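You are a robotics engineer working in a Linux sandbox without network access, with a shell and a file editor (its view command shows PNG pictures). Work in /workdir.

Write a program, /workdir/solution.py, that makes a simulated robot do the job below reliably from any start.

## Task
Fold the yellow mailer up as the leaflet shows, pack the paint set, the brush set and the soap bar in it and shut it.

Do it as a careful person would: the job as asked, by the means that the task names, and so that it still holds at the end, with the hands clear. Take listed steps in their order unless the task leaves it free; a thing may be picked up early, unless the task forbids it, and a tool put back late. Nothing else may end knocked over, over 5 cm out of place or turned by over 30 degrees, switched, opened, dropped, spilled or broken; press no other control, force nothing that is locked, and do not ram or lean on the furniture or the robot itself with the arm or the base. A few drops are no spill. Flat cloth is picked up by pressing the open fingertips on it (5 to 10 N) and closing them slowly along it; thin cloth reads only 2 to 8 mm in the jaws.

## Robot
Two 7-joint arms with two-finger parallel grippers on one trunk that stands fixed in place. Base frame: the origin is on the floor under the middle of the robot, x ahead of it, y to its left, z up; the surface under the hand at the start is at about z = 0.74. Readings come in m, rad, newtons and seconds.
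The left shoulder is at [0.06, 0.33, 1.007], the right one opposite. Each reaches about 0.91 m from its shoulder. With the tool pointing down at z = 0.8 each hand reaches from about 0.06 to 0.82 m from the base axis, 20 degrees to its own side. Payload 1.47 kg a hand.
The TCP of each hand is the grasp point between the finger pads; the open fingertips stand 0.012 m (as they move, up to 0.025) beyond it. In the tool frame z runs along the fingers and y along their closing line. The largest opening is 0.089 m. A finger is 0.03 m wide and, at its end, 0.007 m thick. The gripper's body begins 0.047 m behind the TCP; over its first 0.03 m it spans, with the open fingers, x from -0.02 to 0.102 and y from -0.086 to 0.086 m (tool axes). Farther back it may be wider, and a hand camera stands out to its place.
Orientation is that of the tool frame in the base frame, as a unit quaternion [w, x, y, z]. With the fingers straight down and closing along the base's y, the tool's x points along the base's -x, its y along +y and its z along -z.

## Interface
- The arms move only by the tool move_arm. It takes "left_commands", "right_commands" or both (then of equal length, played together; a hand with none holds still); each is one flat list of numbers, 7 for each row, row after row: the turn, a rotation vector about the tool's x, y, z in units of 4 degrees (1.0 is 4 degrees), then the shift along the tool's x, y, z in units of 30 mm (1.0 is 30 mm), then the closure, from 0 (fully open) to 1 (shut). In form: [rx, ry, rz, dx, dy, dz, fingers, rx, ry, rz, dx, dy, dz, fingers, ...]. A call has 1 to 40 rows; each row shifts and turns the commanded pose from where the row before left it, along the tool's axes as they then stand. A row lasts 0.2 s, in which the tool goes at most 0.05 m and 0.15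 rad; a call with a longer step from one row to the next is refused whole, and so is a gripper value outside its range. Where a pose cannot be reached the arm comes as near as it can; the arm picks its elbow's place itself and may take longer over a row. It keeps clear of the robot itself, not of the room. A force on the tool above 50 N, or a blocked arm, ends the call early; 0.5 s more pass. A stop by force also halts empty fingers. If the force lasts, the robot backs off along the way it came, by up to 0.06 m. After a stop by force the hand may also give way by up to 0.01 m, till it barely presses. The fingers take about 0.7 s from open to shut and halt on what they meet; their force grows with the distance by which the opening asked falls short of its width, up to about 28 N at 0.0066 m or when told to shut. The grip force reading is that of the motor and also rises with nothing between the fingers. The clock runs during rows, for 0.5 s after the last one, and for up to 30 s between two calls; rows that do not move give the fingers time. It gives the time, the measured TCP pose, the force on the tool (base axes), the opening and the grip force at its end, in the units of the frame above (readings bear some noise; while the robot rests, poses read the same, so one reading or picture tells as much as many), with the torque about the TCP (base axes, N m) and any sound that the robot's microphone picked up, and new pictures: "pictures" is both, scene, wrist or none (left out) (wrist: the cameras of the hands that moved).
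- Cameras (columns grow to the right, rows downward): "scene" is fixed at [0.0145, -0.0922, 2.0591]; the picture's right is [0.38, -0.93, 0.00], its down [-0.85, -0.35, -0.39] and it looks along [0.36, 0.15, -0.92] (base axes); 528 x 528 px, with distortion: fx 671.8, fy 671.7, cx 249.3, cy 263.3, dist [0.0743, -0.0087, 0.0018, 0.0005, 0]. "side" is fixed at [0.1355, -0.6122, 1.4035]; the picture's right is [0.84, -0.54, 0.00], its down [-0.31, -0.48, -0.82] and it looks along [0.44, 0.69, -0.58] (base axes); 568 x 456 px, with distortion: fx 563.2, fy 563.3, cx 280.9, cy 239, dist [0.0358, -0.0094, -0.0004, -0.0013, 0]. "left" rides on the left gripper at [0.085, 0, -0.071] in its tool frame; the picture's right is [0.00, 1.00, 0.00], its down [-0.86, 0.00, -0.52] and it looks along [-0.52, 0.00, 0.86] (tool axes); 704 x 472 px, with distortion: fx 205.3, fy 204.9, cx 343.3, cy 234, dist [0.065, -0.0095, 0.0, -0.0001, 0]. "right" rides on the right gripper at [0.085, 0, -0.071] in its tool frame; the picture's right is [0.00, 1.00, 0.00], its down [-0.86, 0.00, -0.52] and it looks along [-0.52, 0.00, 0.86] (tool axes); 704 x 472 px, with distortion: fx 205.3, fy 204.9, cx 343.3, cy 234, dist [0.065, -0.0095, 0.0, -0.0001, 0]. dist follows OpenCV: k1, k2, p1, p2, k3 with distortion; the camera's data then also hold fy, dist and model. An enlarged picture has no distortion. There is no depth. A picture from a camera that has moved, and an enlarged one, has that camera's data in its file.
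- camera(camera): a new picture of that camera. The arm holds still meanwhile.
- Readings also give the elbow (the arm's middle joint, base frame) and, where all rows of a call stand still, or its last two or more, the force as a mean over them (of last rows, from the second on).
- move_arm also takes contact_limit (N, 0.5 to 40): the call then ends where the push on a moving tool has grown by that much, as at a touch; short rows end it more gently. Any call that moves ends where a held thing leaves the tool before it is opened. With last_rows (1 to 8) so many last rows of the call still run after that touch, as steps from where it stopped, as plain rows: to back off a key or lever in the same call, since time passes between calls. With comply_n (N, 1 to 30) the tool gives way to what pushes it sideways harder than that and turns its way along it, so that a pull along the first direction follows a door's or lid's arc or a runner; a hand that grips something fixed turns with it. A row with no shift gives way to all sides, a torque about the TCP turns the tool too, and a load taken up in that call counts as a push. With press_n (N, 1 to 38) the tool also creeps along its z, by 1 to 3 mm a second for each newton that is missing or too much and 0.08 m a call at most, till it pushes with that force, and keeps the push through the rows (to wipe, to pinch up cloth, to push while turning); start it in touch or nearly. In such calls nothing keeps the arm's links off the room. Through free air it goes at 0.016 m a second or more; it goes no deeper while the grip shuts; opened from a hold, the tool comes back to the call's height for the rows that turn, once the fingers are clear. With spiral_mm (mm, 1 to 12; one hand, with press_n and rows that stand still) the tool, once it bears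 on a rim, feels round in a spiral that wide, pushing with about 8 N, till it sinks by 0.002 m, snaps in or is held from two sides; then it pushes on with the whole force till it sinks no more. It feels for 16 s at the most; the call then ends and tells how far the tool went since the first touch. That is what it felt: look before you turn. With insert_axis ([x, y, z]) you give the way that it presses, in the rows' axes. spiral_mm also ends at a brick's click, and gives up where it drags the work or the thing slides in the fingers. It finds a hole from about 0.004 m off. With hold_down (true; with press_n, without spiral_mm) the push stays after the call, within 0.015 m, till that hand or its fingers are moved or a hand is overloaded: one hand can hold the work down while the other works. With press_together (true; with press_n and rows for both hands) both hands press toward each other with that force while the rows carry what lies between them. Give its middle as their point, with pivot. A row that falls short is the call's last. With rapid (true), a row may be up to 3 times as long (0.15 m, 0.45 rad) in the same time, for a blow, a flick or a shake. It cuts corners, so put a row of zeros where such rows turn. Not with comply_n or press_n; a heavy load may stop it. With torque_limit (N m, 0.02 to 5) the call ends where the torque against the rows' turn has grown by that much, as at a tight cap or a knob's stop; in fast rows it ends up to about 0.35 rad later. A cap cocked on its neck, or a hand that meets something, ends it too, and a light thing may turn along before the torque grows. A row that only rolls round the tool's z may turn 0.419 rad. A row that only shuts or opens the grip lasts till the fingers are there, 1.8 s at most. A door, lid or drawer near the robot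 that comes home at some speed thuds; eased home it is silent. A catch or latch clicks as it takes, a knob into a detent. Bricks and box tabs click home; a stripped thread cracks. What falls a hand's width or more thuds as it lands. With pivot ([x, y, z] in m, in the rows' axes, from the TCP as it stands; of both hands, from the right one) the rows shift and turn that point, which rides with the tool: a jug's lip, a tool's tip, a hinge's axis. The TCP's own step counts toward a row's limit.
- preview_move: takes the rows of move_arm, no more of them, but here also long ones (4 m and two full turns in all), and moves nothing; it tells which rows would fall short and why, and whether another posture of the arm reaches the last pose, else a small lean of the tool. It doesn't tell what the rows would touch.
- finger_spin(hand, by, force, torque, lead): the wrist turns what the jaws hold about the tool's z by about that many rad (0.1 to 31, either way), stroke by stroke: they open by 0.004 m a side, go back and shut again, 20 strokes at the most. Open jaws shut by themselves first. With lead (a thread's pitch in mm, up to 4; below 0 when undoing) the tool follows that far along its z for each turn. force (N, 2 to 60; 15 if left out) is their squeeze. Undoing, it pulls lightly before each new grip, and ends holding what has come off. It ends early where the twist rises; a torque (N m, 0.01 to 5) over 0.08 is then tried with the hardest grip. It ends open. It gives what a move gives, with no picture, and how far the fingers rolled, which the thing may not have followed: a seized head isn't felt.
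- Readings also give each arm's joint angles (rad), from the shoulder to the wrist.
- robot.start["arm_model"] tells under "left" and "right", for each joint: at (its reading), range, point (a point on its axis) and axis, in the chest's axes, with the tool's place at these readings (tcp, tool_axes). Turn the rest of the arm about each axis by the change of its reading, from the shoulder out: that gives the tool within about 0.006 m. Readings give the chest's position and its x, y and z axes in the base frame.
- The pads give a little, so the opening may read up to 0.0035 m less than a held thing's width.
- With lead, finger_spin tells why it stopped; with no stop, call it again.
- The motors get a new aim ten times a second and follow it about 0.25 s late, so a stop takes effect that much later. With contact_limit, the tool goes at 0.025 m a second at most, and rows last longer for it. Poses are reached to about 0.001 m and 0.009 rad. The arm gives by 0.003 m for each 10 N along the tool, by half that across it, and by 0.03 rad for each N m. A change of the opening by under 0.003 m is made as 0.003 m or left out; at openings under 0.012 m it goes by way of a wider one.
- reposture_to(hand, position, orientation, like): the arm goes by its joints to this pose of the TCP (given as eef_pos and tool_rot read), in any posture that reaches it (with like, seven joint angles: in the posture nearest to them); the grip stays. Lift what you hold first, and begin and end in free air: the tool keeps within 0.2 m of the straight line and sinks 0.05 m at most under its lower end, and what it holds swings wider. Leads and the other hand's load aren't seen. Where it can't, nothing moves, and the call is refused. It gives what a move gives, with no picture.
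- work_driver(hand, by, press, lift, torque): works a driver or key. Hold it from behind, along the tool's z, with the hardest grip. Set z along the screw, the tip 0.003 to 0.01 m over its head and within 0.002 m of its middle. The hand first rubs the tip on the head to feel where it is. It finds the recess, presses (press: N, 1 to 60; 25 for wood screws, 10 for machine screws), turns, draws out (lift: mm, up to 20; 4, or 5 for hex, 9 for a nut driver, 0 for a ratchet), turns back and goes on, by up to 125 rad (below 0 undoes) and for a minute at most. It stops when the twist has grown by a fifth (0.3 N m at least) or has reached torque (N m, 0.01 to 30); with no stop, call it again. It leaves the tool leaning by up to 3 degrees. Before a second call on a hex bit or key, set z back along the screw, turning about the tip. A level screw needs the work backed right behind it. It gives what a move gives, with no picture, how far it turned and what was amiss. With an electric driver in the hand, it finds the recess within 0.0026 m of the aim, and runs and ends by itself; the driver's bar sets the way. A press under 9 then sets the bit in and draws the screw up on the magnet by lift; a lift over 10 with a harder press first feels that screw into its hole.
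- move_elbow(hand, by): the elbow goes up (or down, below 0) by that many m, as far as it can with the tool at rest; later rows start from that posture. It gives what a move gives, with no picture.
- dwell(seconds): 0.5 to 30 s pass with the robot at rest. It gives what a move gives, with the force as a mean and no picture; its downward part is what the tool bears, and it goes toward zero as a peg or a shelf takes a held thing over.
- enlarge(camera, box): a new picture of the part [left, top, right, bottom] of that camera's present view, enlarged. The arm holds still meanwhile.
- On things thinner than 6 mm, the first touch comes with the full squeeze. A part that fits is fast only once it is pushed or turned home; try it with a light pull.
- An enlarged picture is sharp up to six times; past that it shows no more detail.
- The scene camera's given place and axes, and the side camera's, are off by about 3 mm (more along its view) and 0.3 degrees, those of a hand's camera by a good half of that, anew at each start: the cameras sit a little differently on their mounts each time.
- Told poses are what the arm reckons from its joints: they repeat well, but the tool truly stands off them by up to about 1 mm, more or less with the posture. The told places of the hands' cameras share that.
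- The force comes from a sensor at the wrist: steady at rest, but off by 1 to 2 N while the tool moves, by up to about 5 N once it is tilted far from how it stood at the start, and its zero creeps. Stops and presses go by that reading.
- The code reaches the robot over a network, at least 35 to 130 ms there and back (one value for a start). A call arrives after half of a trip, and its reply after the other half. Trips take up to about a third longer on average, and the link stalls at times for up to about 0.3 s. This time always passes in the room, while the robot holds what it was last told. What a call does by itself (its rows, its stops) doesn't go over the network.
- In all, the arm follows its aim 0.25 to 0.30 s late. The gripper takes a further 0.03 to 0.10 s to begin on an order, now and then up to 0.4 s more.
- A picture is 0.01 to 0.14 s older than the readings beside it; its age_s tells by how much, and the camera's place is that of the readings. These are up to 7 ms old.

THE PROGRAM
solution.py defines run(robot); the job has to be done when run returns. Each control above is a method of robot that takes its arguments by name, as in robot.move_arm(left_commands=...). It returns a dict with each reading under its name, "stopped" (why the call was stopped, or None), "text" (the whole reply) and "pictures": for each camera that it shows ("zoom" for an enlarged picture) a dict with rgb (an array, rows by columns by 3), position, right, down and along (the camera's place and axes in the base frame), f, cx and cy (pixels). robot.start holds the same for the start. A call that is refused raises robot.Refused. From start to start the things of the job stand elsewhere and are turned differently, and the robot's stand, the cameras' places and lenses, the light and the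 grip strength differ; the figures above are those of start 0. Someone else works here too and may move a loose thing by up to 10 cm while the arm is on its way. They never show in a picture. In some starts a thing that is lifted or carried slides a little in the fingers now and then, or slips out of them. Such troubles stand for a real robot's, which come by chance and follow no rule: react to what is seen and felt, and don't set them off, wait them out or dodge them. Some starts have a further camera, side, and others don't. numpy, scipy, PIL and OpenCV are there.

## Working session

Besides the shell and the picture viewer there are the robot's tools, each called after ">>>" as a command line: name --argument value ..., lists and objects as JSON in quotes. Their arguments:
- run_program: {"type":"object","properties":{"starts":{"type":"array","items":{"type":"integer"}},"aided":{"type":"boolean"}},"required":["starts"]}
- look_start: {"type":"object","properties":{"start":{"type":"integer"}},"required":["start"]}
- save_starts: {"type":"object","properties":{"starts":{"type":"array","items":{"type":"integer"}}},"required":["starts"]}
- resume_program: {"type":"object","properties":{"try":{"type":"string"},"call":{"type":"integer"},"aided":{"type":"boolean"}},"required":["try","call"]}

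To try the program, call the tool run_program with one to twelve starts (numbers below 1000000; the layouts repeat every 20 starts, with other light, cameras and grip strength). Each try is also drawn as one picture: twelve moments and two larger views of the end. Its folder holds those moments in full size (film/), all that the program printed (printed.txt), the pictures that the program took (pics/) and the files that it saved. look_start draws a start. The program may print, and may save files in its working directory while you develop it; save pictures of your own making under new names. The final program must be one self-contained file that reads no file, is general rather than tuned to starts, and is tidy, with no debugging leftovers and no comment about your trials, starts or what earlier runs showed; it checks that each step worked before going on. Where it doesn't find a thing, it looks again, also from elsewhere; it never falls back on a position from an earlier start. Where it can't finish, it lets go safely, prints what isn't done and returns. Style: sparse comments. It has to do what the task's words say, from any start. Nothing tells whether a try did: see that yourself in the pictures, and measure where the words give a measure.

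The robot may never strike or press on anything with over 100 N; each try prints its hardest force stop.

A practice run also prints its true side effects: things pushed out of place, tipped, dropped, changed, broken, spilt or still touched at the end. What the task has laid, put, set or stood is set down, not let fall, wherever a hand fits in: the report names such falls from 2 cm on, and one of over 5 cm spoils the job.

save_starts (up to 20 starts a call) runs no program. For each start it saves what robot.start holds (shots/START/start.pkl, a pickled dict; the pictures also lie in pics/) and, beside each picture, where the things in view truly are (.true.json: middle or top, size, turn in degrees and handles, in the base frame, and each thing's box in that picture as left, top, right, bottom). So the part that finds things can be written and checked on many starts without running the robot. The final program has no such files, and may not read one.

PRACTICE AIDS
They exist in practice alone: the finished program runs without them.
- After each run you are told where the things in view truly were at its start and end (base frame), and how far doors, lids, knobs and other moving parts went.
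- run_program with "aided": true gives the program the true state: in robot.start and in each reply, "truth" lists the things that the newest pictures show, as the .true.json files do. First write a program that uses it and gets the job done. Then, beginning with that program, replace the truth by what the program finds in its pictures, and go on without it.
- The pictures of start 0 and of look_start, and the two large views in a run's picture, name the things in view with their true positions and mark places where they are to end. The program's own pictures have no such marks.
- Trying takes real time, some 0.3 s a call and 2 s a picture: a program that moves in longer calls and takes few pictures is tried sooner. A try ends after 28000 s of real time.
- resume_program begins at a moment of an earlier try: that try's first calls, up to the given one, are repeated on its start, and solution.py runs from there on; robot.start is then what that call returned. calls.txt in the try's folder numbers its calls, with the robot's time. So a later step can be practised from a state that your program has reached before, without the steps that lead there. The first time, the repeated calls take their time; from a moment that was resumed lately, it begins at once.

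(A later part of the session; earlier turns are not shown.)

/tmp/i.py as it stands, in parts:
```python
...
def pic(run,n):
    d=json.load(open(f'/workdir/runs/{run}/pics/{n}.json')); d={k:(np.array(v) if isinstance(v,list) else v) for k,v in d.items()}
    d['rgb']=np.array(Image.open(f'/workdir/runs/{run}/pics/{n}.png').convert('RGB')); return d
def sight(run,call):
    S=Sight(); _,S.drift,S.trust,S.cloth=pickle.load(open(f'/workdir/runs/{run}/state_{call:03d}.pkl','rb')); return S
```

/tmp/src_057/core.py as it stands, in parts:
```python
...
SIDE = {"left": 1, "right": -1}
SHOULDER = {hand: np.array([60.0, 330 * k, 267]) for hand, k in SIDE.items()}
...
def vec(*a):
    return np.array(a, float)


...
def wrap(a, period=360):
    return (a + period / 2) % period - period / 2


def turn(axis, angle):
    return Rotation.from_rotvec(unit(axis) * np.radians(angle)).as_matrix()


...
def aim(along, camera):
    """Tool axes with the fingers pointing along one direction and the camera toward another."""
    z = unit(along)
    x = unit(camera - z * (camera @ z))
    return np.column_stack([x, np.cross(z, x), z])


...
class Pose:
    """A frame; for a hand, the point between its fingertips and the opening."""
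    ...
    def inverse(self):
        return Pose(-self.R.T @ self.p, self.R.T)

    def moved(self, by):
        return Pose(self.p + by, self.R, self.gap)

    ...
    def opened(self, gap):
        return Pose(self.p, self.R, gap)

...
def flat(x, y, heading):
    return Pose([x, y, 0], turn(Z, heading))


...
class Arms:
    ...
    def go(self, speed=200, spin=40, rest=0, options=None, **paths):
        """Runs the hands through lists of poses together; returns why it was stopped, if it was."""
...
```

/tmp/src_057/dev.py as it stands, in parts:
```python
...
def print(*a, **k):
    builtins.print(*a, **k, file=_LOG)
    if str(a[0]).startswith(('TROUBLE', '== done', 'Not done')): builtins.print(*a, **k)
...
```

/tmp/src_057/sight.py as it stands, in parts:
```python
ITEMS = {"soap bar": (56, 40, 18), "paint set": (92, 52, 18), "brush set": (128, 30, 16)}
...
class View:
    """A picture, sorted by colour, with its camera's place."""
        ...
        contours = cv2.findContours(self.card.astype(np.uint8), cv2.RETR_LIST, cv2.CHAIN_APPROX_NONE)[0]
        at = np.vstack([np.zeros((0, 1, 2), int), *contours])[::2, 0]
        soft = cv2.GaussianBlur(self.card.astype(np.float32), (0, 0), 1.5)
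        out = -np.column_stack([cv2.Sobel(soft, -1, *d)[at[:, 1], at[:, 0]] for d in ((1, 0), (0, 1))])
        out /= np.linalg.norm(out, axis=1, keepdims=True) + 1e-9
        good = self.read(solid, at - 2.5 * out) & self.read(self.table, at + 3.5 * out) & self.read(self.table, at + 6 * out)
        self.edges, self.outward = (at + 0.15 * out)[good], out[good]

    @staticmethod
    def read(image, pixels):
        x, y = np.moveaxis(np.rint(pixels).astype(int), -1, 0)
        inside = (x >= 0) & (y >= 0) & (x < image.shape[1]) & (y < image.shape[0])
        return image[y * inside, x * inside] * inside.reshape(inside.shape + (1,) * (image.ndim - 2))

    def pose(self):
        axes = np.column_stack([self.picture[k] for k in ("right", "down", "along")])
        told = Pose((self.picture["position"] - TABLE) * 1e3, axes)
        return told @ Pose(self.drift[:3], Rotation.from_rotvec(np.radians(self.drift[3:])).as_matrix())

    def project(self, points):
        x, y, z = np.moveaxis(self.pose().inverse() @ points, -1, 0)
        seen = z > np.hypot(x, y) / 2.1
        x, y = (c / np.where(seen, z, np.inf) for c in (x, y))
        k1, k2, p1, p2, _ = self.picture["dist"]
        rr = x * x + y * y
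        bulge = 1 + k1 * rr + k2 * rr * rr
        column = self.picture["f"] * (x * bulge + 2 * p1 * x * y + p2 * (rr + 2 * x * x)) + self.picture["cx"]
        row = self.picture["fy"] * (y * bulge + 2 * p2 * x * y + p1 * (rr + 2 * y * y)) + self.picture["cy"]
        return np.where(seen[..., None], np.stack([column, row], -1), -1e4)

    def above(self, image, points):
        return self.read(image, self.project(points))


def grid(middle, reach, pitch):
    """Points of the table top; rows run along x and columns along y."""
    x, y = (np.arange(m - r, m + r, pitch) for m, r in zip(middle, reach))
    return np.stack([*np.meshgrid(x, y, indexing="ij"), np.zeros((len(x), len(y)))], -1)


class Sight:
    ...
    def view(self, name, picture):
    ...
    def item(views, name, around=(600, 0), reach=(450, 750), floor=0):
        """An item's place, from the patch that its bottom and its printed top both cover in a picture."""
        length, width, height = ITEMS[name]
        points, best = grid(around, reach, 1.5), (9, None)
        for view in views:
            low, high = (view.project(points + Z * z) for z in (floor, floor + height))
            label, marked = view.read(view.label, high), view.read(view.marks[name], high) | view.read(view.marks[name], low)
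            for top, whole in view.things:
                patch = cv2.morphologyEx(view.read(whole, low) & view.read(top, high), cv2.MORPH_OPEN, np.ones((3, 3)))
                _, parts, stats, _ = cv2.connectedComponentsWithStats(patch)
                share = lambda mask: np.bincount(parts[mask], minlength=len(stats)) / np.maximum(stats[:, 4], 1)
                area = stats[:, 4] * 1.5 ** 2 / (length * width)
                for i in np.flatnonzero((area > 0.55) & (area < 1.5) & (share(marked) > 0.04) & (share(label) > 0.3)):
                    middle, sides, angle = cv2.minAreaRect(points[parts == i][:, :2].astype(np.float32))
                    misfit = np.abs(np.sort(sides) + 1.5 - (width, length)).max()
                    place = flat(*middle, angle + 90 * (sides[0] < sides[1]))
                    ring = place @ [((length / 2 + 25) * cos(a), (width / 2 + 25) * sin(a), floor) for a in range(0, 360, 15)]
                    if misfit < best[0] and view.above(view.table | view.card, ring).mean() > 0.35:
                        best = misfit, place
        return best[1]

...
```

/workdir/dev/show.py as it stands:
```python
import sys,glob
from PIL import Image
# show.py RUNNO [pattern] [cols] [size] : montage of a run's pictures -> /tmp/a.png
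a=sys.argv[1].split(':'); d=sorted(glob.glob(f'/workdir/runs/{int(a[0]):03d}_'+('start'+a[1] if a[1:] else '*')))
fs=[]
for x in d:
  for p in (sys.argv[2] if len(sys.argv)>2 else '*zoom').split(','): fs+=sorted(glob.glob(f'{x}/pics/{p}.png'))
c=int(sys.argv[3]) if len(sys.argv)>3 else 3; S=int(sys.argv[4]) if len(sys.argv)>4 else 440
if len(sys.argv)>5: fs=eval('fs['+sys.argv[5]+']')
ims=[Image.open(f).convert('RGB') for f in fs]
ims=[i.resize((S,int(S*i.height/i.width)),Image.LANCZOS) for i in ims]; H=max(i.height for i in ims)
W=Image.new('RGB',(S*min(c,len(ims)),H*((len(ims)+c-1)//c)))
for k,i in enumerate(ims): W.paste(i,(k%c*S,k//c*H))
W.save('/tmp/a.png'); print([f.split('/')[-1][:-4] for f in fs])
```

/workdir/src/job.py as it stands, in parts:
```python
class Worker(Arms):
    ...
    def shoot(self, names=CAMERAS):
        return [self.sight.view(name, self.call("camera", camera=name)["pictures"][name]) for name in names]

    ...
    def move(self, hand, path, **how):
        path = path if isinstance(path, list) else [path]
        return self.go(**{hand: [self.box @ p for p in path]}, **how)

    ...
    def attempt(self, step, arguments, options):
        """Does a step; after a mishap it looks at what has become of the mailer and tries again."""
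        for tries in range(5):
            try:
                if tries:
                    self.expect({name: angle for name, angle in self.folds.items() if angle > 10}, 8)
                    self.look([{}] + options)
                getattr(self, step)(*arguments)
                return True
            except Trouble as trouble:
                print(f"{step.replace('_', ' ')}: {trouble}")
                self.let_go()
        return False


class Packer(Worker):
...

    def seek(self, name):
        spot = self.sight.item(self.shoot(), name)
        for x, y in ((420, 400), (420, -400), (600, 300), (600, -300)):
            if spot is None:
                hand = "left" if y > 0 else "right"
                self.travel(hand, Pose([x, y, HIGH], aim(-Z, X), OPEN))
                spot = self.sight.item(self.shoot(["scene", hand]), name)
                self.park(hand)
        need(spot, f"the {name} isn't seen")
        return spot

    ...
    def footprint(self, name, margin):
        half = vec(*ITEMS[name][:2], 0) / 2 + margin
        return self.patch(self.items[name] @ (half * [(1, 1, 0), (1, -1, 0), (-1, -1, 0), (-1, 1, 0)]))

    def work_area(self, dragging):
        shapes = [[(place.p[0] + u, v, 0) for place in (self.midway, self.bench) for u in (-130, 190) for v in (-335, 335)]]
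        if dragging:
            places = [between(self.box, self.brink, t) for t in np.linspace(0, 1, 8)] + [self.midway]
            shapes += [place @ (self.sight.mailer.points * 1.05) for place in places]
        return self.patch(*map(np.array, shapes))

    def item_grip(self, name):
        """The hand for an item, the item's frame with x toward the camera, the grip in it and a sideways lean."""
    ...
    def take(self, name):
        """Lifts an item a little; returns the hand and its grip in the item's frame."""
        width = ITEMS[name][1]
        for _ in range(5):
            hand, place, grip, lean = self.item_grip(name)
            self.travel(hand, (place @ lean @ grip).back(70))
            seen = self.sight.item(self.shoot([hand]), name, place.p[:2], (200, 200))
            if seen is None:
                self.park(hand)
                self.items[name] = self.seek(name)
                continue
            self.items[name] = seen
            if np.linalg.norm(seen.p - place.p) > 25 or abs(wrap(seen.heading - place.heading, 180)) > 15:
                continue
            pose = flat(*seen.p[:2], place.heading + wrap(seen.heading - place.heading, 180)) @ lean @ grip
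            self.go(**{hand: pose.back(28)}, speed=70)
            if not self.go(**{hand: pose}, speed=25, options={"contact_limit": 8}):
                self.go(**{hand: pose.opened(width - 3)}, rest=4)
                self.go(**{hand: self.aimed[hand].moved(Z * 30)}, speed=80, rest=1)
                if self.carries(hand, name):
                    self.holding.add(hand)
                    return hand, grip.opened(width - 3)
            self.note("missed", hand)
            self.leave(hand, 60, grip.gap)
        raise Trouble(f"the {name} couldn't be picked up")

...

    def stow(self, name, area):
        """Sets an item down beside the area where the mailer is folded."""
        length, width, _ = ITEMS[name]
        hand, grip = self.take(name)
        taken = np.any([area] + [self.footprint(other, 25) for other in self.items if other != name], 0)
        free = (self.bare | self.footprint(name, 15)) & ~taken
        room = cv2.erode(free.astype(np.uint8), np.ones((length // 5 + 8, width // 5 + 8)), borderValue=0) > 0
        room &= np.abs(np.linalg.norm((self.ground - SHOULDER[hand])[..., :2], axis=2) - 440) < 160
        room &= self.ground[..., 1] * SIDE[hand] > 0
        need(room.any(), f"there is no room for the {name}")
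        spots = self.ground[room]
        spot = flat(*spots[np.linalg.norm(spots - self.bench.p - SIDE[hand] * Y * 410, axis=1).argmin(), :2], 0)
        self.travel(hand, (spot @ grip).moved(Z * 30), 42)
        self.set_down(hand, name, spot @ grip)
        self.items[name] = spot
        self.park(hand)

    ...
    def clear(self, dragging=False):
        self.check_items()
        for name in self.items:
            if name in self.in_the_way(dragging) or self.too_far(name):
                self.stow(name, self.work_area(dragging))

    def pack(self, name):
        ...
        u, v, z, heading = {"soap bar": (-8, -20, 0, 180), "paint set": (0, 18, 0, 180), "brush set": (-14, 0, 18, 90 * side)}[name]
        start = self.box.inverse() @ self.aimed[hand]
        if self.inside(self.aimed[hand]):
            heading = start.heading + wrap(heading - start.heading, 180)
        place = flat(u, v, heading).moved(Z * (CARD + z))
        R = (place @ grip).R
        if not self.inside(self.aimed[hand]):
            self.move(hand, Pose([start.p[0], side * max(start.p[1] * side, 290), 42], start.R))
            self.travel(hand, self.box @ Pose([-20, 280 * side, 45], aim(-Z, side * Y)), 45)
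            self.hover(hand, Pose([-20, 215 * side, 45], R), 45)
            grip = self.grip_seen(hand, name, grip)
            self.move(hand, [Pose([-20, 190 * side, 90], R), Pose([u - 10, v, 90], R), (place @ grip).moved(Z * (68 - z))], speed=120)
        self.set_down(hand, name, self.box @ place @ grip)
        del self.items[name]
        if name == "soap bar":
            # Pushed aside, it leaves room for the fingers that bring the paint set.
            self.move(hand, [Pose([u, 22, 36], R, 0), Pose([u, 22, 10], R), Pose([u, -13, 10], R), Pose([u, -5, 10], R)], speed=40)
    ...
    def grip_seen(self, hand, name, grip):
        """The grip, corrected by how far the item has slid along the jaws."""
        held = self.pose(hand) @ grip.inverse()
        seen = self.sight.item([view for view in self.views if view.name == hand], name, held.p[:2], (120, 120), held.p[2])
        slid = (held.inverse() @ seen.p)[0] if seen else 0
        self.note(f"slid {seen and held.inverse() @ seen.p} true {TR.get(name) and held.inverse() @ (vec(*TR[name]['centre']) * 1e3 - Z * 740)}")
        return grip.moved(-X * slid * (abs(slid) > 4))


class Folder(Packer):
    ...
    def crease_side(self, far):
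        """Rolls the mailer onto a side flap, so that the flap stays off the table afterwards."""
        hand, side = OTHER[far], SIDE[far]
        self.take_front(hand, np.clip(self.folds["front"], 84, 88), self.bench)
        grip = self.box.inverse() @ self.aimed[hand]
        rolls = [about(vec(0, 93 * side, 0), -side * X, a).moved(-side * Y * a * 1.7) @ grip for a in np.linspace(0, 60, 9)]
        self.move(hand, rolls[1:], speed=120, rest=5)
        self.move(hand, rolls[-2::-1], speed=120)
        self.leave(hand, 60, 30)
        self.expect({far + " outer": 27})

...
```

```bash
cd /workdir && cat /tmp/i.py /tmp/t4.py; sed -n 1,40p runs/057_start5/calls.txt | cut -c1-200
```

```text
exec(open('/tmp/v.py').read())
from PIL import Image
def pic(run,n):
    d=json.load(open(f'/workdir/runs/{run}/pics/{n}.json')); d={k:(np.array(v) if isinstance(v,list) else v) for k,v in d.items()}
    d['rgb']=np.array(Image.open(f'/workdir/runs/{run}/pics/{n}.png').convert('RGB')); return d
def sight(run,call):
    S=Sight(); _,S.drift,S.trust,S.cloth=pickle.load(open(f'/workdir/runs/{run}/state_{call:03d}.pkl','rb')); return S
exec(open('/tmp/i.py').read())
import glob,sys,os
g={}; exec(open('/workdir/src/core.py').read()+open('/workdir/src/fold.py').read()+open('/tmp/sight_old.py').read(),g)
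for run in sys.argv[1:]:
    st=sorted(glob.glob(f'/workdir/runs/{run}/state_*.pkl')); S=sight(run,int(st[len(st)//2][-7:-4]))
    fs=sorted(glob.glob(f'/workdir/runs/{run}/pics/*.png')); nums={f.split('/')[-1][:-4] for f in fs}
    print(run)
    for f in fs:
        n=f.split('/')[-1][:-4]; k,c=n.split('_'); k=int(k)
        solo=c in SIDE and f'{k-1:03d}_scene' not in nums and f'{k-2:03d}_scene' not in nums and k>0
        if not solo and not (c=='scene' and k%5==0): continue
        v=S.view(c,pic(run,n)); out=[]
        for name in ITEMS:
            a=S.item([v],name,(550,0),(300,620)); b=g['Sight'].item([v],name,(550,0),(300,620))
            t=lambda a: '-' if a is None else '%d,%d,%d'%(*a.p[:2].round(),wrap(a.heading,180))
            out.append(f'{name[:2]} {t(a)}|{t(b)}' if a or b else '')
        print('  ',n,*out)
1 5.4 s move_arm
2 6.8 s reposture_to
3 15.1 s move_arm
4 15.2 s camera
5 15.3 s camera
6 15.5 s camera
7 25.0 s move_arm
8 25.1 s camera
9 26.6 s move_arm
10 28.4 s move_arm
11 30.1 s move_arm
12 31.3 s move_arm
13 33.2 s move_arm
14 33.3 s camera
15 33.4 s camera
16 33.5 s camera
17 34.6 s move_arm
18 36.0 s move_arm
19 39.9 s move_arm
20 41.1 s move_arm
21 41.2 s camera
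22 41.4 s camera
23 41.5 s camera
24 49.1 s move_arm
25 49.2 s camera
26 53.9 s move_arm
27 54.0 s camera
28 54.2 s camera
29 54.3 s camera
30 58.4 s move_arm
31 58.5 s camera
32 58.6 s camera
33 62.4 s move_arm
34 65.8 s move_arm
35 65.9 s camera
36 66.1 s camera
37 69.9 s move_arm
38 73.9 s move_arm
39 74.0 s camera
40 78.1 s move_arm
```

```bash
cd /workdir && python3 dev/show.py 57:5 '011_left,026_scene,031_left,038_left' 2 700
```

```text
['011_left', '026_scene', '031_left', '038_left']
```

View /tmp/a.png

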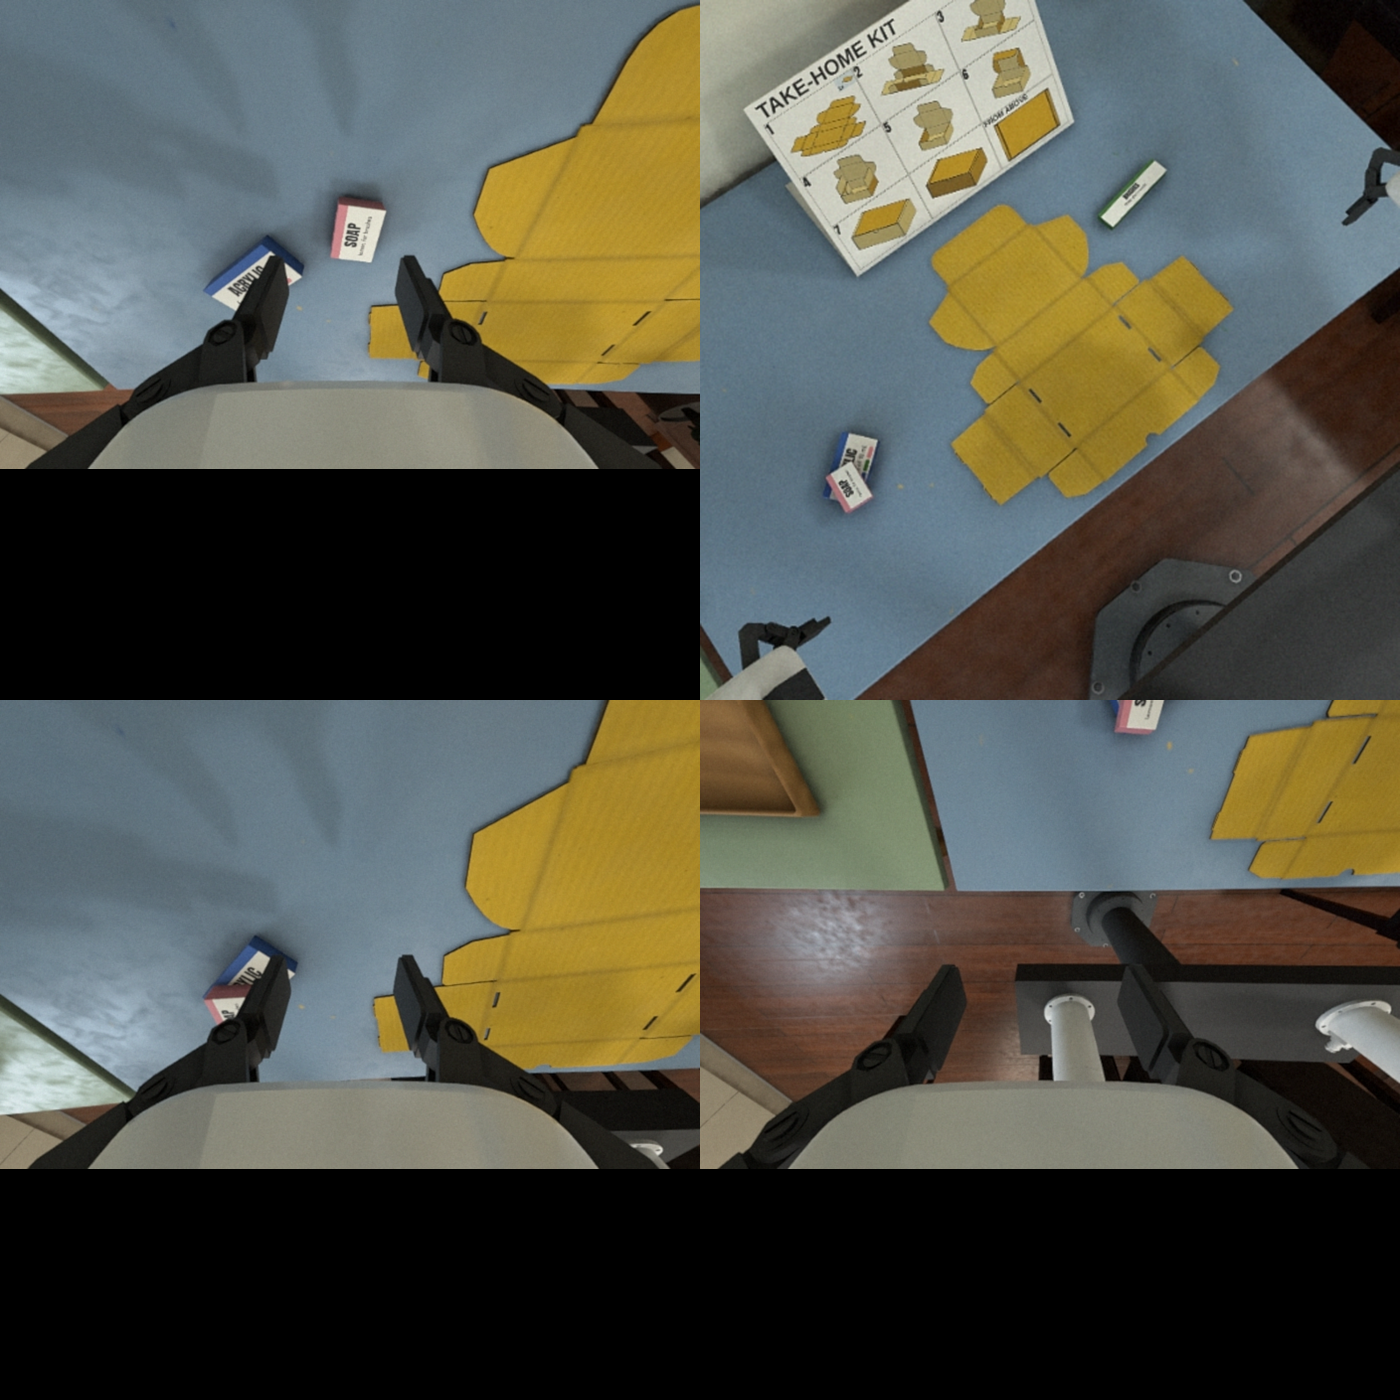

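```bash
cd /workdir && cat /tmp/v.py | head -30; cat > /tmp/t5.py <<'E'
exec(open('/tmp/i.py').read())
S=sight('057_start5',16)
for n in '026_scene 027_left 028_right 031_left 033_scene 034_left 035_right 037_scene 038_left 042_scene 043_right 047_left 049_scene'.split():
    v=S.view(n[4:],pic('057_start5',n))
    print(n,[(k[:2],a and vec(*a.p[:2],a.heading).round()) for k in ITEMS for a in [S.item([v],k)]])
E
python3 /tmp/t5.py; ls runs/057_start5/state*
```

```text
import pickle,json,time
exec(open('/workdir/src/core.py').read()+open('/workdir/src/fold.py').read()+open('/workdir/src/sight.py').read())
np.set_printoptions(precision=1,suppress=True,linewidth=200)
def start(s):
    st=pickle.load(open(f'/workdir/shots/{s}/start.pkl','rb')); T={}
    for c in ('scene','left','right','side'):
        for t in json.load(open(f'/workdir/shots/{s}/pics/000_{c}.true.json'))['things']: T[t['name']]=t
    return st,T
def tp(t,add=0): return flat(t['centre'][0]*1e3,t['centre'][1]*1e3,t['yaw']+add)
026_scene [('so', None), ('pa', None), ('br', array([ 718., -301.,  101.]))]
027_left [('so', None), ('pa', None), ('br', None)]
028_right [('so', None), ('pa', None), ('br', array([ 718., -299.,  100.]))]
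031_left [('so', None), ('pa', None), ('br', None)]
033_scene [('so', None), ('pa', None), ('br', array([ 718., -301.,  101.]))]
034_left [('so', None), ('pa', None), ('br', None)]
035_right [('so', None), ('pa', None), ('br', array([ 717., -298.,  100.]))]
037_scene [('so', None), ('pa', None), ('br', array([ 718., -301.,  101.]))]
038_left [('so', None), ('pa', None), ('br', None)]
042_scene [('so', array([646., 261.,  40.])), ('pa', None), ('br', array([ 718., -301.,  101.]))]
043_right [('so', None), ('pa', None), ('br', None)]
047_left [('so', None), ('pa', None), ('br', array([ 713., -299.,   99.]))]
049_scene [('so', None), ('pa', None), ('br', array([ 718., -301.,  101.]))]
runs/057_start5/state_000.pkl
runs/057_start5/state_006.pkl
runs/057_start5/state_016.pkl
runs/057_start5/state_096.pkl
runs/057_start5/state_174.pkl
runs/057_start5/state_252.pkl
runs/057_start5/state_330.pkl
```

```bash
cd /workdir && cat > /tmp/t6.py <<'E'
exec(open('/tmp/i.py').read())
S=sight('057_start5',16)
out=[]
for n,c,z in (('006_scene',(660,250),18),('011_left',(660,250),18),('026_scene',(610,290),36),('047_left',(610,290),36),('026_scene',(714,-300),16)):
    v=S.view(n[4:],pic('057_start5',n)); P=grid(c,(90,90),0.5)+Z*z; px=v.project(P).astype(np.float32)
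    im=cv2.remap(v.picture['rgb'],px[...,0],px[...,1],cv2.INTER_CUBIC)
    m=np.zeros_like(im)+40; m[v.read(v.table,px)]=(90,90,90); m[v.read(v.label,px)]=255
    for k,col in zip(ITEMS,((255,0,150),(0,60,255),(0,200,0))): m[v.read(v.marks[k],px)]=col
    out.append(np.vstack([im,m]))
Image.fromarray(np.hstack(out)).save('/tmp/a.png')
E
python3 /tmp/t6.py
```

```text
(no output)
```

View /tmp/a.png

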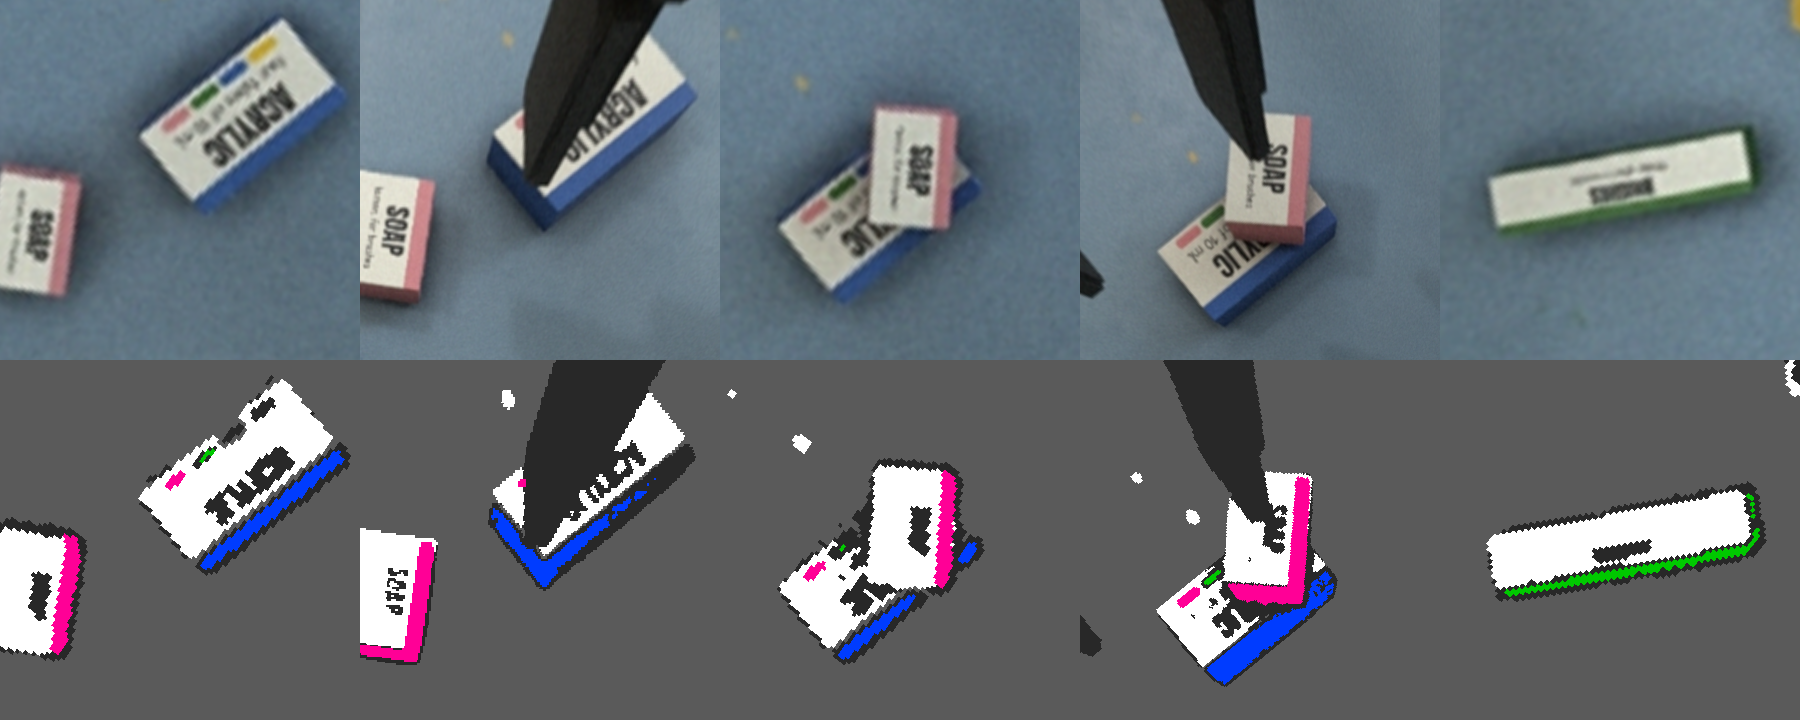

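```bash
cd /workdir && cp src/sight.py /tmp/sight_old.py && python3 - <<'E'
import re
s=open('src/sight.py').read()
s=s.replace('''            label, marked = view.read(view.label, high), view.read(view.marks[name], high) | view.read(view.marks[name], low)
''','''            label = view.read(view.label, high)
            marked = {item: view.read(marks, high) | view.read(marks, low) for item, marks in view.marks.items()}
''')
s=s.replace('''                for i in np.flatnonzero((area > 0.55) & (area < 1.5) & (share(marked) > 0.04) & (share(label) > 0.3)):
''','''                own = share(marked[name]) >= np.maximum(0.04, np.max([share(marks) for marks in marked.values()], 0))
                for i in np.flatnonzero((area > 0.55) & (area < 1.5) & own & (share(label) > 0.3)):
''')
s=s.replace('''    @staticmethod
    def front_edge(views):''','''    @staticmethod
    def piled(views, name, around):
        """The place of an item that lies on or against another, from the stripe and the label on its top."""
        length, width, height = ITEMS[name]
        places = np.vstack([grid(around, (90, 90), 3).reshape(-1, 3) + Z * floor for floor in (17, 0)])
        rows = [[(u * length, v * width, height) for u in np.linspace(-0.44, 0.44, 8)] for v in (0.41, 0.2, -0.3)]
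        best = 0.4, None
        for heading in range(0, 360, 5):
            stripe, *label = (places[:, None] + flat(0, 0, heading) @ row for row in rows)
            score = sum(v.above(v.marks[name], stripe).mean(1) * v.above(v.label, np.hstack(label)).mean(1) for v in views)
            if score.max() > best[0]:
                best = score.max(), Pose(places[score.argmax()], turn(Z, heading))
        Sight.score = best[0]
        return best[1]

    @staticmethod
    def front_edge(views):''')
open('src/sight.py','w').write(s)
E
cat > /tmp/t5.py <<'E'
exec(open('/tmp/i.py').read())
S=sight('057_start5',16)
V=lambda s:[S.view(n[4:],pic('057_start5',n)) for n in s.split()]
print(S.item(V('042_scene'),'soap bar'))
for s,name,ar in (('026_scene','soap bar',(626,279)),('026_scene 027_left 028_right','soap bar',(626,279)),('026_scene 047_left','soap bar',(626,279)),('047_left','soap bar',(626,279)),('026_scene 038_left','soap bar',(626,279)),
  ('026_scene 047_left','paint set',(602,294)),('026_scene','paint set',(602,294)),('026_scene','brush set',(602,294)),('026_scene 028_right','brush set',(700,-300)),('006_scene 011_left','soap bar',(660,200)),('006_scene 011_left','paint set',(660,250)),('006_scene 007_left 008_right','paint set',(660,250))):
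    v=V(s); t=time.time(); a=S.piled(v,name,ar); print(s,name,a and vec(*a.p,wrap(a.heading,180)),round(Sight.score,2),round(time.time()-t,1))
E
python3 /tmp/t5.py; python3 -c "
import json
for t in json.load(open('/workdir/shots/5/pics/000_scene.true.json'))['things']:
    if 'set' in t['name'] or 'soap' in t['name']: print(t['name'],t['centre'],t['yaw'])"
```

```text
<__main__.Pose object at 0x7fc38fd42850>
026_scene soap bar [602. 297.  17.   0.] 1.0 1.0
026_scene 027_left 028_right soap bar [602. 297.  17.   0.] 2.0 2.6
026_scene 047_left soap bar [605. 294.  17.  -5.] 1.56 1.7
047_left soap bar [605. 291.  17.   0.] 0.81 0.8
026_scene 038_left soap bar [602. 297.  17.   0.] 1.14 1.5
026_scene 047_left paint set [626. 285.   0. -50.] 1.17 1.5
026_scene paint set [626. 285.   0. -50.] 0.66 0.8
026_scene brush set None 0.4 0.8
026_scene 028_right brush set [ 718. -297.    0.  -80.] 1.44 1.5
006_scene 011_left soap bar [687. 176.   0. -10.] 1.81 1.5
006_scene 011_left paint set [624. 283.  17. -50.] 1.0 1.6
006_scene 007_left 008_right paint set [627. 283.   0. -50.] 1.5 2.5
paint set [0.626, 0.279, 0.749] -51.0
brush set [0.714, -0.3, 0.748] -80.0
soap bar [0.684, 0.174, 0.749] -9.0
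```

```bash
cd /workdir && sed -i "s/for n,c,z in .*/for n,c,z in (('042_scene',(610,290),18),('037_scene',(610,290),18)):/" /tmp/t6.py && python3 /tmp/t6.py
```

```text
(no output)
```

View /tmp/a.png

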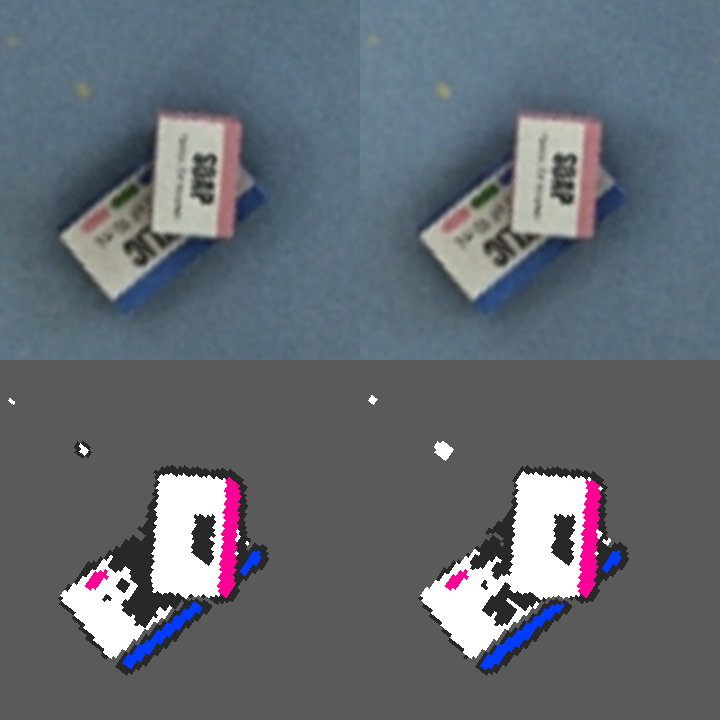

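```bash
cd /workdir && cat > /tmp/t7.py <<'E'
import sys,glob
src=open('/tmp/v.py').read().replace("open('/workdir/src/sight.py').read()","open('/workdir/src/sight.py').read().replace('best = misfit, place','best = misfit, place; SH[0]=share(marked[name])[i]')")
SH=[0]; exec(src); exec(open('/tmp/i.py').read().split('\n',1)[1])
run=sys.argv[1]
st=sorted(glob.glob(f'/workdir/runs/{run}/state_*.pkl')); S=sight(run,int(st[len(st)//2][-7:-4]))
fs=sorted(glob.glob(f'/workdir/runs/{run}/pics/*.png')); R={}
nums={f.split('/')[-1][:-4] for f in fs}
for f in fs:
    n=f.split('/')[-1][:-4]; k,c=n.split('_'); k=int(k)
    if c=='side': continue
    solo=c in SIDE and f'{k-1:03d}_scene' not in nums and f'{k-2:03d}_scene' not in nums and k>0
    if not solo and not (c=='scene' and k%4==0): continue
    v=S.view(c,pic(run,n))
    for name in ITEMS:
        if S.item([v],name,(550,0),(300,620)): R.setdefault((name[:2],c=='scene'),[]).append(SH[0])
print(run,*[f'{k[0]}{"S" if k[1] else "H"} n{len(v)} {min(v):.2f}/{np.median(v):.2f}' for k,v in sorted(R.items())])
E
nproc; ls runs | grep 057 | xargs -P 5 -n1 python3 /tmp/t7.py
```

```text
2
057_start15 brH n2 0.13/0.15 brS n6 0.19/0.20 paH n2 0.16/0.17 paS n7 0.10/0.17 soH n1 0.25/0.25 soS n8 0.20/0.21
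057_start11 brH n1 0.16/0.16 brS n3 0.18/0.20 paH n6 0.16/0.18 paS n2 0.10/0.11 soH n3 0.26/0.27 soS n2 0.18/0.27
057_start1 brH n2 0.15/0.17 brS n10 0.16/0.19 paH n2 0.17/0.17 paS n6 0.11/0.11 soH n2 0.25/0.42 soS n8 0.16/0.16
057_start10 brH n2 0.12/0.13 brS n13 0.06/0.14 paH n4 0.15/0.17 paS n9 0.11/0.16 soH n2 0.21/0.23 soS n12 0.18/0.26
057_start14 brH n2 0.15/0.16 brS n11 0.13/0.13 paH n4 0.08/0.17 paS n8 0.10/0.11 soH n5 0.27/0.28 soS n9 0.05/0.34
057_start16 brH n2 0.18/0.19 brS n2 0.18/0.18 paH n4 0.14/0.18 paS n2 0.13/0.17 soH n4 0.24/0.25 soS n2 0.31/0.31
057_start4 brH n2 0.11/0.13 brS n7 0.15/0.15 paH n5 0.14/0.17 paS n4 0.13/0.27 soH n1 0.26/0.26 soS n6 0.08/0.16
057_start3 brH n2 0.14/0.15 brS n4 0.07/0.14 paH n3 0.13/0.14 paS n3 0.24/0.25 soH n1 0.24/0.24 soS n7 0.16/0.21
057_start7 brH n2 0.14/0.16 brS n7 0.13/0.35 paH n2 0.19/0.26 paS n6 0.11/0.11 soH n1 0.26/0.26 soS n6 0.16/0.17
057_start5 brH n19 0.49/0.51 brS n24 0.12/0.13 paS n1 0.12/0.12 soH n1 0.30/0.30 soS n8 0.18/0.19
```

```bash
cd /workdir && cp /tmp/sight_old.py src/sight.py && python3 - <<'E'
s=open('src/sight.py').read()
s=s.replace('''        points, best = grid(around, reach, 1.5), (9, None)
''','''        points, best = grid(around, reach, 1.5), (9, None)
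        # The paint set's label bears a little pink, too.
        least = 0.11 if name == "soap bar" else 0.04
''')
s=s.replace("(share(marked) > 0.04)","(share(marked) > least)")
s=s.replace('''    @staticmethod
    def front_edge(views):''','''    @staticmethod
    def piled(views, name, other, below):
        """The place of an item that lies on or against another, from the stripe and the label on its top."""
        length, width, height = ITEMS[name]
        places = grid(below.p[:2], (105, 105), 3).reshape(-1, 3)
        places[:, 2] = ITEMS[other][2] * (2 * np.abs(below.inverse() @ places) < ITEMS[other])[:, :2].all(1)
        rows = [[(u * length, v * width, height) for u in np.linspace(-0.44, 0.44, 8)] for v in (0.41, 0.2, -0.3)]
        best = 0.5, None
        for heading in range(0, 360, 5):
            stripe, *label = (places[:, None] + flat(0, 0, heading) @ row for row in rows)
            score = sum(v.above(v.marks[name], stripe).mean(1) * v.above(v.label, np.hstack(label)).mean(1) for v in views)
            if score.max() > best[0]:
                best = score.max(), Pose(places[score.argmax()], turn(Z, heading))
        return best[1]

    @staticmethod
    def front_edge(views):''')
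open('src/sight.py','w').write(s)

s=open('src/job.py').read()
s=s.replace("for tries in range(5):","for tries in range(7):")
s=s.replace('''    def seek(self, name):
        spot = self.sight.item(self.shoot(), name)
''','''    def find(self, views, name, *where):
        seen = self.sight.item(views, name, *where)
        for other, place in self.items.items():
            if place and other != name:
                seen = seen or self.sight.piled(views + self.views[:1], name, other, place)
        return seen

    def seek(self, name):
        self.views = self.shoot()
        spot = self.find(self.views, name)
''')
s=s.replace('''spot = self.sight.item(self.shoot(["scene", hand]), name)''','''spot = self.find(self.shoot([hand]), name)''')
s=s.replace('''seen = self.sight.item(self.shoot([hand]), name, place.p[:2], (200, 200))''','''seen = self.find(self.shoot([hand]), name, place.p[:2], (200, 200))''')
s=s.replace('''pose = flat(*seen.p[:2], place.heading + wrap(seen.heading - place.heading, 180)) @ lean @ grip''','''pose = Pose(seen.p, turn(Z, place.heading + wrap(seen.heading - place.heading, 180))) @ lean @ grip''')
s=s.replace('''            if not self.go(**{hand: pose}, speed=25, options={"contact_limit": 8}):
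                self.go(**{hand: pose.opened(width - 3)}, rest=4)
''','''            self.go(**{hand: pose}, speed=25, options={"contact_limit": 8})
            if self.aimed[hand].p[2] < pose.p[2] + 3:
                self.go(**{hand: self.aimed[hand].opened(width - 3)}, rest=4)
''')
s=s.replace('''    def stow(self, name, area):''','''    def handy(self, hand):
        """The cells of the table's map on a hand's side that it reaches with ease."""
        away = np.linalg.norm((self.ground - SHOULDER[hand])[..., :2], axis=2)
        return (np.abs(away - 450) < 150) & (self.ground[..., 1] * SIDE[hand] > 0)

    def carry(self, hand, name, goal):
        """Carries an item low over the table, by a point that keeps it from passing over the others."""
        start = self.aimed[hand]
        others = [self.footprint(other, 0) for other in self.items if other != name]
        free = ~np.any(others + [self.ground[..., 0] < self.edge], 0)
        risk = np.maximum(0, ITEMS[name][0] / 2 + 25 - 5 * cv2.distanceTransform(free.astype(np.uint8), cv2.DIST_L2, 3))
        points = np.vstack([goal.p, self.ground[self.handy(hand) & self.bare.astype(bool) & ~self.work_area(False)]]) * (1, 1, 0)
        cost = 30.0 * (np.arange(len(points)) > 0)
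        for end in (start.p * (1, 1, 0), points[0]):
            cells = (np.linspace(end, points, 20) - self.ground[0, 0])[..., 1::-1] / 5
            cost += np.linalg.norm(points - end, axis=1) * (1 + View.read(risk, cells).mean(0) / 3)
        self.note(f"via {cost.argmin()} {points[cost.argmin()]} from {start.p} to {goal.p}")
        if cost.argmin():
            self.travel(hand, Pose(points[cost.argmin()] + Z * start.p[2], start.R), 42)
        self.travel(hand, goal, 42)

    def stow(self, name, area):''')
s=s.replace('''        room &= np.abs(np.linalg.norm((self.ground - SHOULDER[hand])[..., :2], axis=2) - 440) < 160
        room &= self.ground[..., 1] * SIDE[hand] > 0
''','''        room &= self.handy(hand)
''')
s=s.replace("self.travel(hand, (spot @ grip).moved(Z * 30), 42)","self.carry(hand, name, (spot @ grip).moved(Z * 30))")
s=s.replace("self.travel(hand, self.box @ Pose([-20, 280 * side, 45], aim(-Z, side * Y)), 45)","self.carry(hand, name, self.box @ Pose([-20, 280 * side, 45], aim(-Z, side * Y)))")
s=s.replace('''        self.move(hand, rolls[-2::-1], speed=120)
''','''        self.move(hand, rolls[-2:1:-1], speed=120)
        self.move(hand, grip, speed=25, options={"contact_limit": 12})
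''')
s=s.replace("abs(slid) > 4","abs(slid) > 6")
open('src/job.py','w').write(s)
E
cat > /tmp/t8.py <<'E'
exec(open('/tmp/v.py').read()); exec(open('/workdir/src/job.py').read())
import matplotlib
E
cat > /tmp/t8.py <<'E'
exec(open('/tmp/v.py').read()); exec(open('/workdir/src/job.py').read())
from PIL import Image
import glob
def _unpack(v):
    if isinstance(v, tuple) and len(v) == 4 and isinstance(v[0], str): return Pose(*v[1:])
    return {k: _unpack(x) for k, x in v.items()} if isinstance(v, dict) else v
ims=[]
for run in sorted(glob.glob('/workdir/runs/057_*')+glob.glob('/workdir/runs/052_*')):
    f=sorted(glob.glob(run+'/state_*.pkl'))[1]
    d=pickle.load(open(f,'rb'))[0]
    A=Folder.__new__(Folder); vars(A).update({k:_unpack(v) for k,v in d.items()}); A.sight=Sight(); A.note=lambda *a:None
    im=np.dstack([A.bare*60]*3).astype(np.uint8); im[A.work_area(True)]+=np.uint8([40,40,0])
    for n,c in zip(ITEMS,((255,0,150),(0,90,255),(0,200,0))): im[A.footprint(n,0)]=c
    im=cv2.resize(im,None,fx=2,fy=2,interpolation=0)
    px=lambda p:tuple(np.rint((p-A.ground[0,0])[1::-1]/2.5).astype(int).tolist())
    def take(name):
        hand,place,grip,lean=A.item_grip(name); A.aimed[hand]=(place@lean@grip).moved(Z*30); A.col=dict(zip(ITEMS,((255,120,200),(100,190,255),(100,255,100))))[name]; return hand,grip
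    def travel(hand,goal,h):
        cv2.line(im,px(A.aimed[hand].p),px(goal.p),A.col,1); A.aimed[hand]=goal
    A.take=take; A.travel=travel; A.set_down=lambda *a:None; A.park=lambda *a:None; A.check_items=lambda:None
    A.clear(True)
    for n,c in zip(ITEMS,((255,0,150),(0,90,255),(0,200,0))): cv2.polylines(im,[np.array([px(A.items[n]@(vec(*ITEMS[n])/2*k)) for k in [(1,1,0),(1,-1,0),(-1,-1,0),(-1,1,0)]])],True,c,1)
    for n in list(ITEMS):
        h,_=take(n); A.carry(h,n,Pose([500,280*SIDE[h],45])); del A.items[n]
    im=np.ascontiguousarray(im[30:310,40:560][::-1,::-1]); cv2.putText(im,run[-11:],(5,15),0,0.5,(255,255,255)); ims.append(im)
while len(ims)%3: ims.append(ims[0]*0)
Image.fromarray(np.vstack([np.hstack(ims[i:i+3]) for i in range(0,len(ims),3)])).save('/tmp/a.png')
E
python3 /tmp/t8.py
```

```text
(no output)
```

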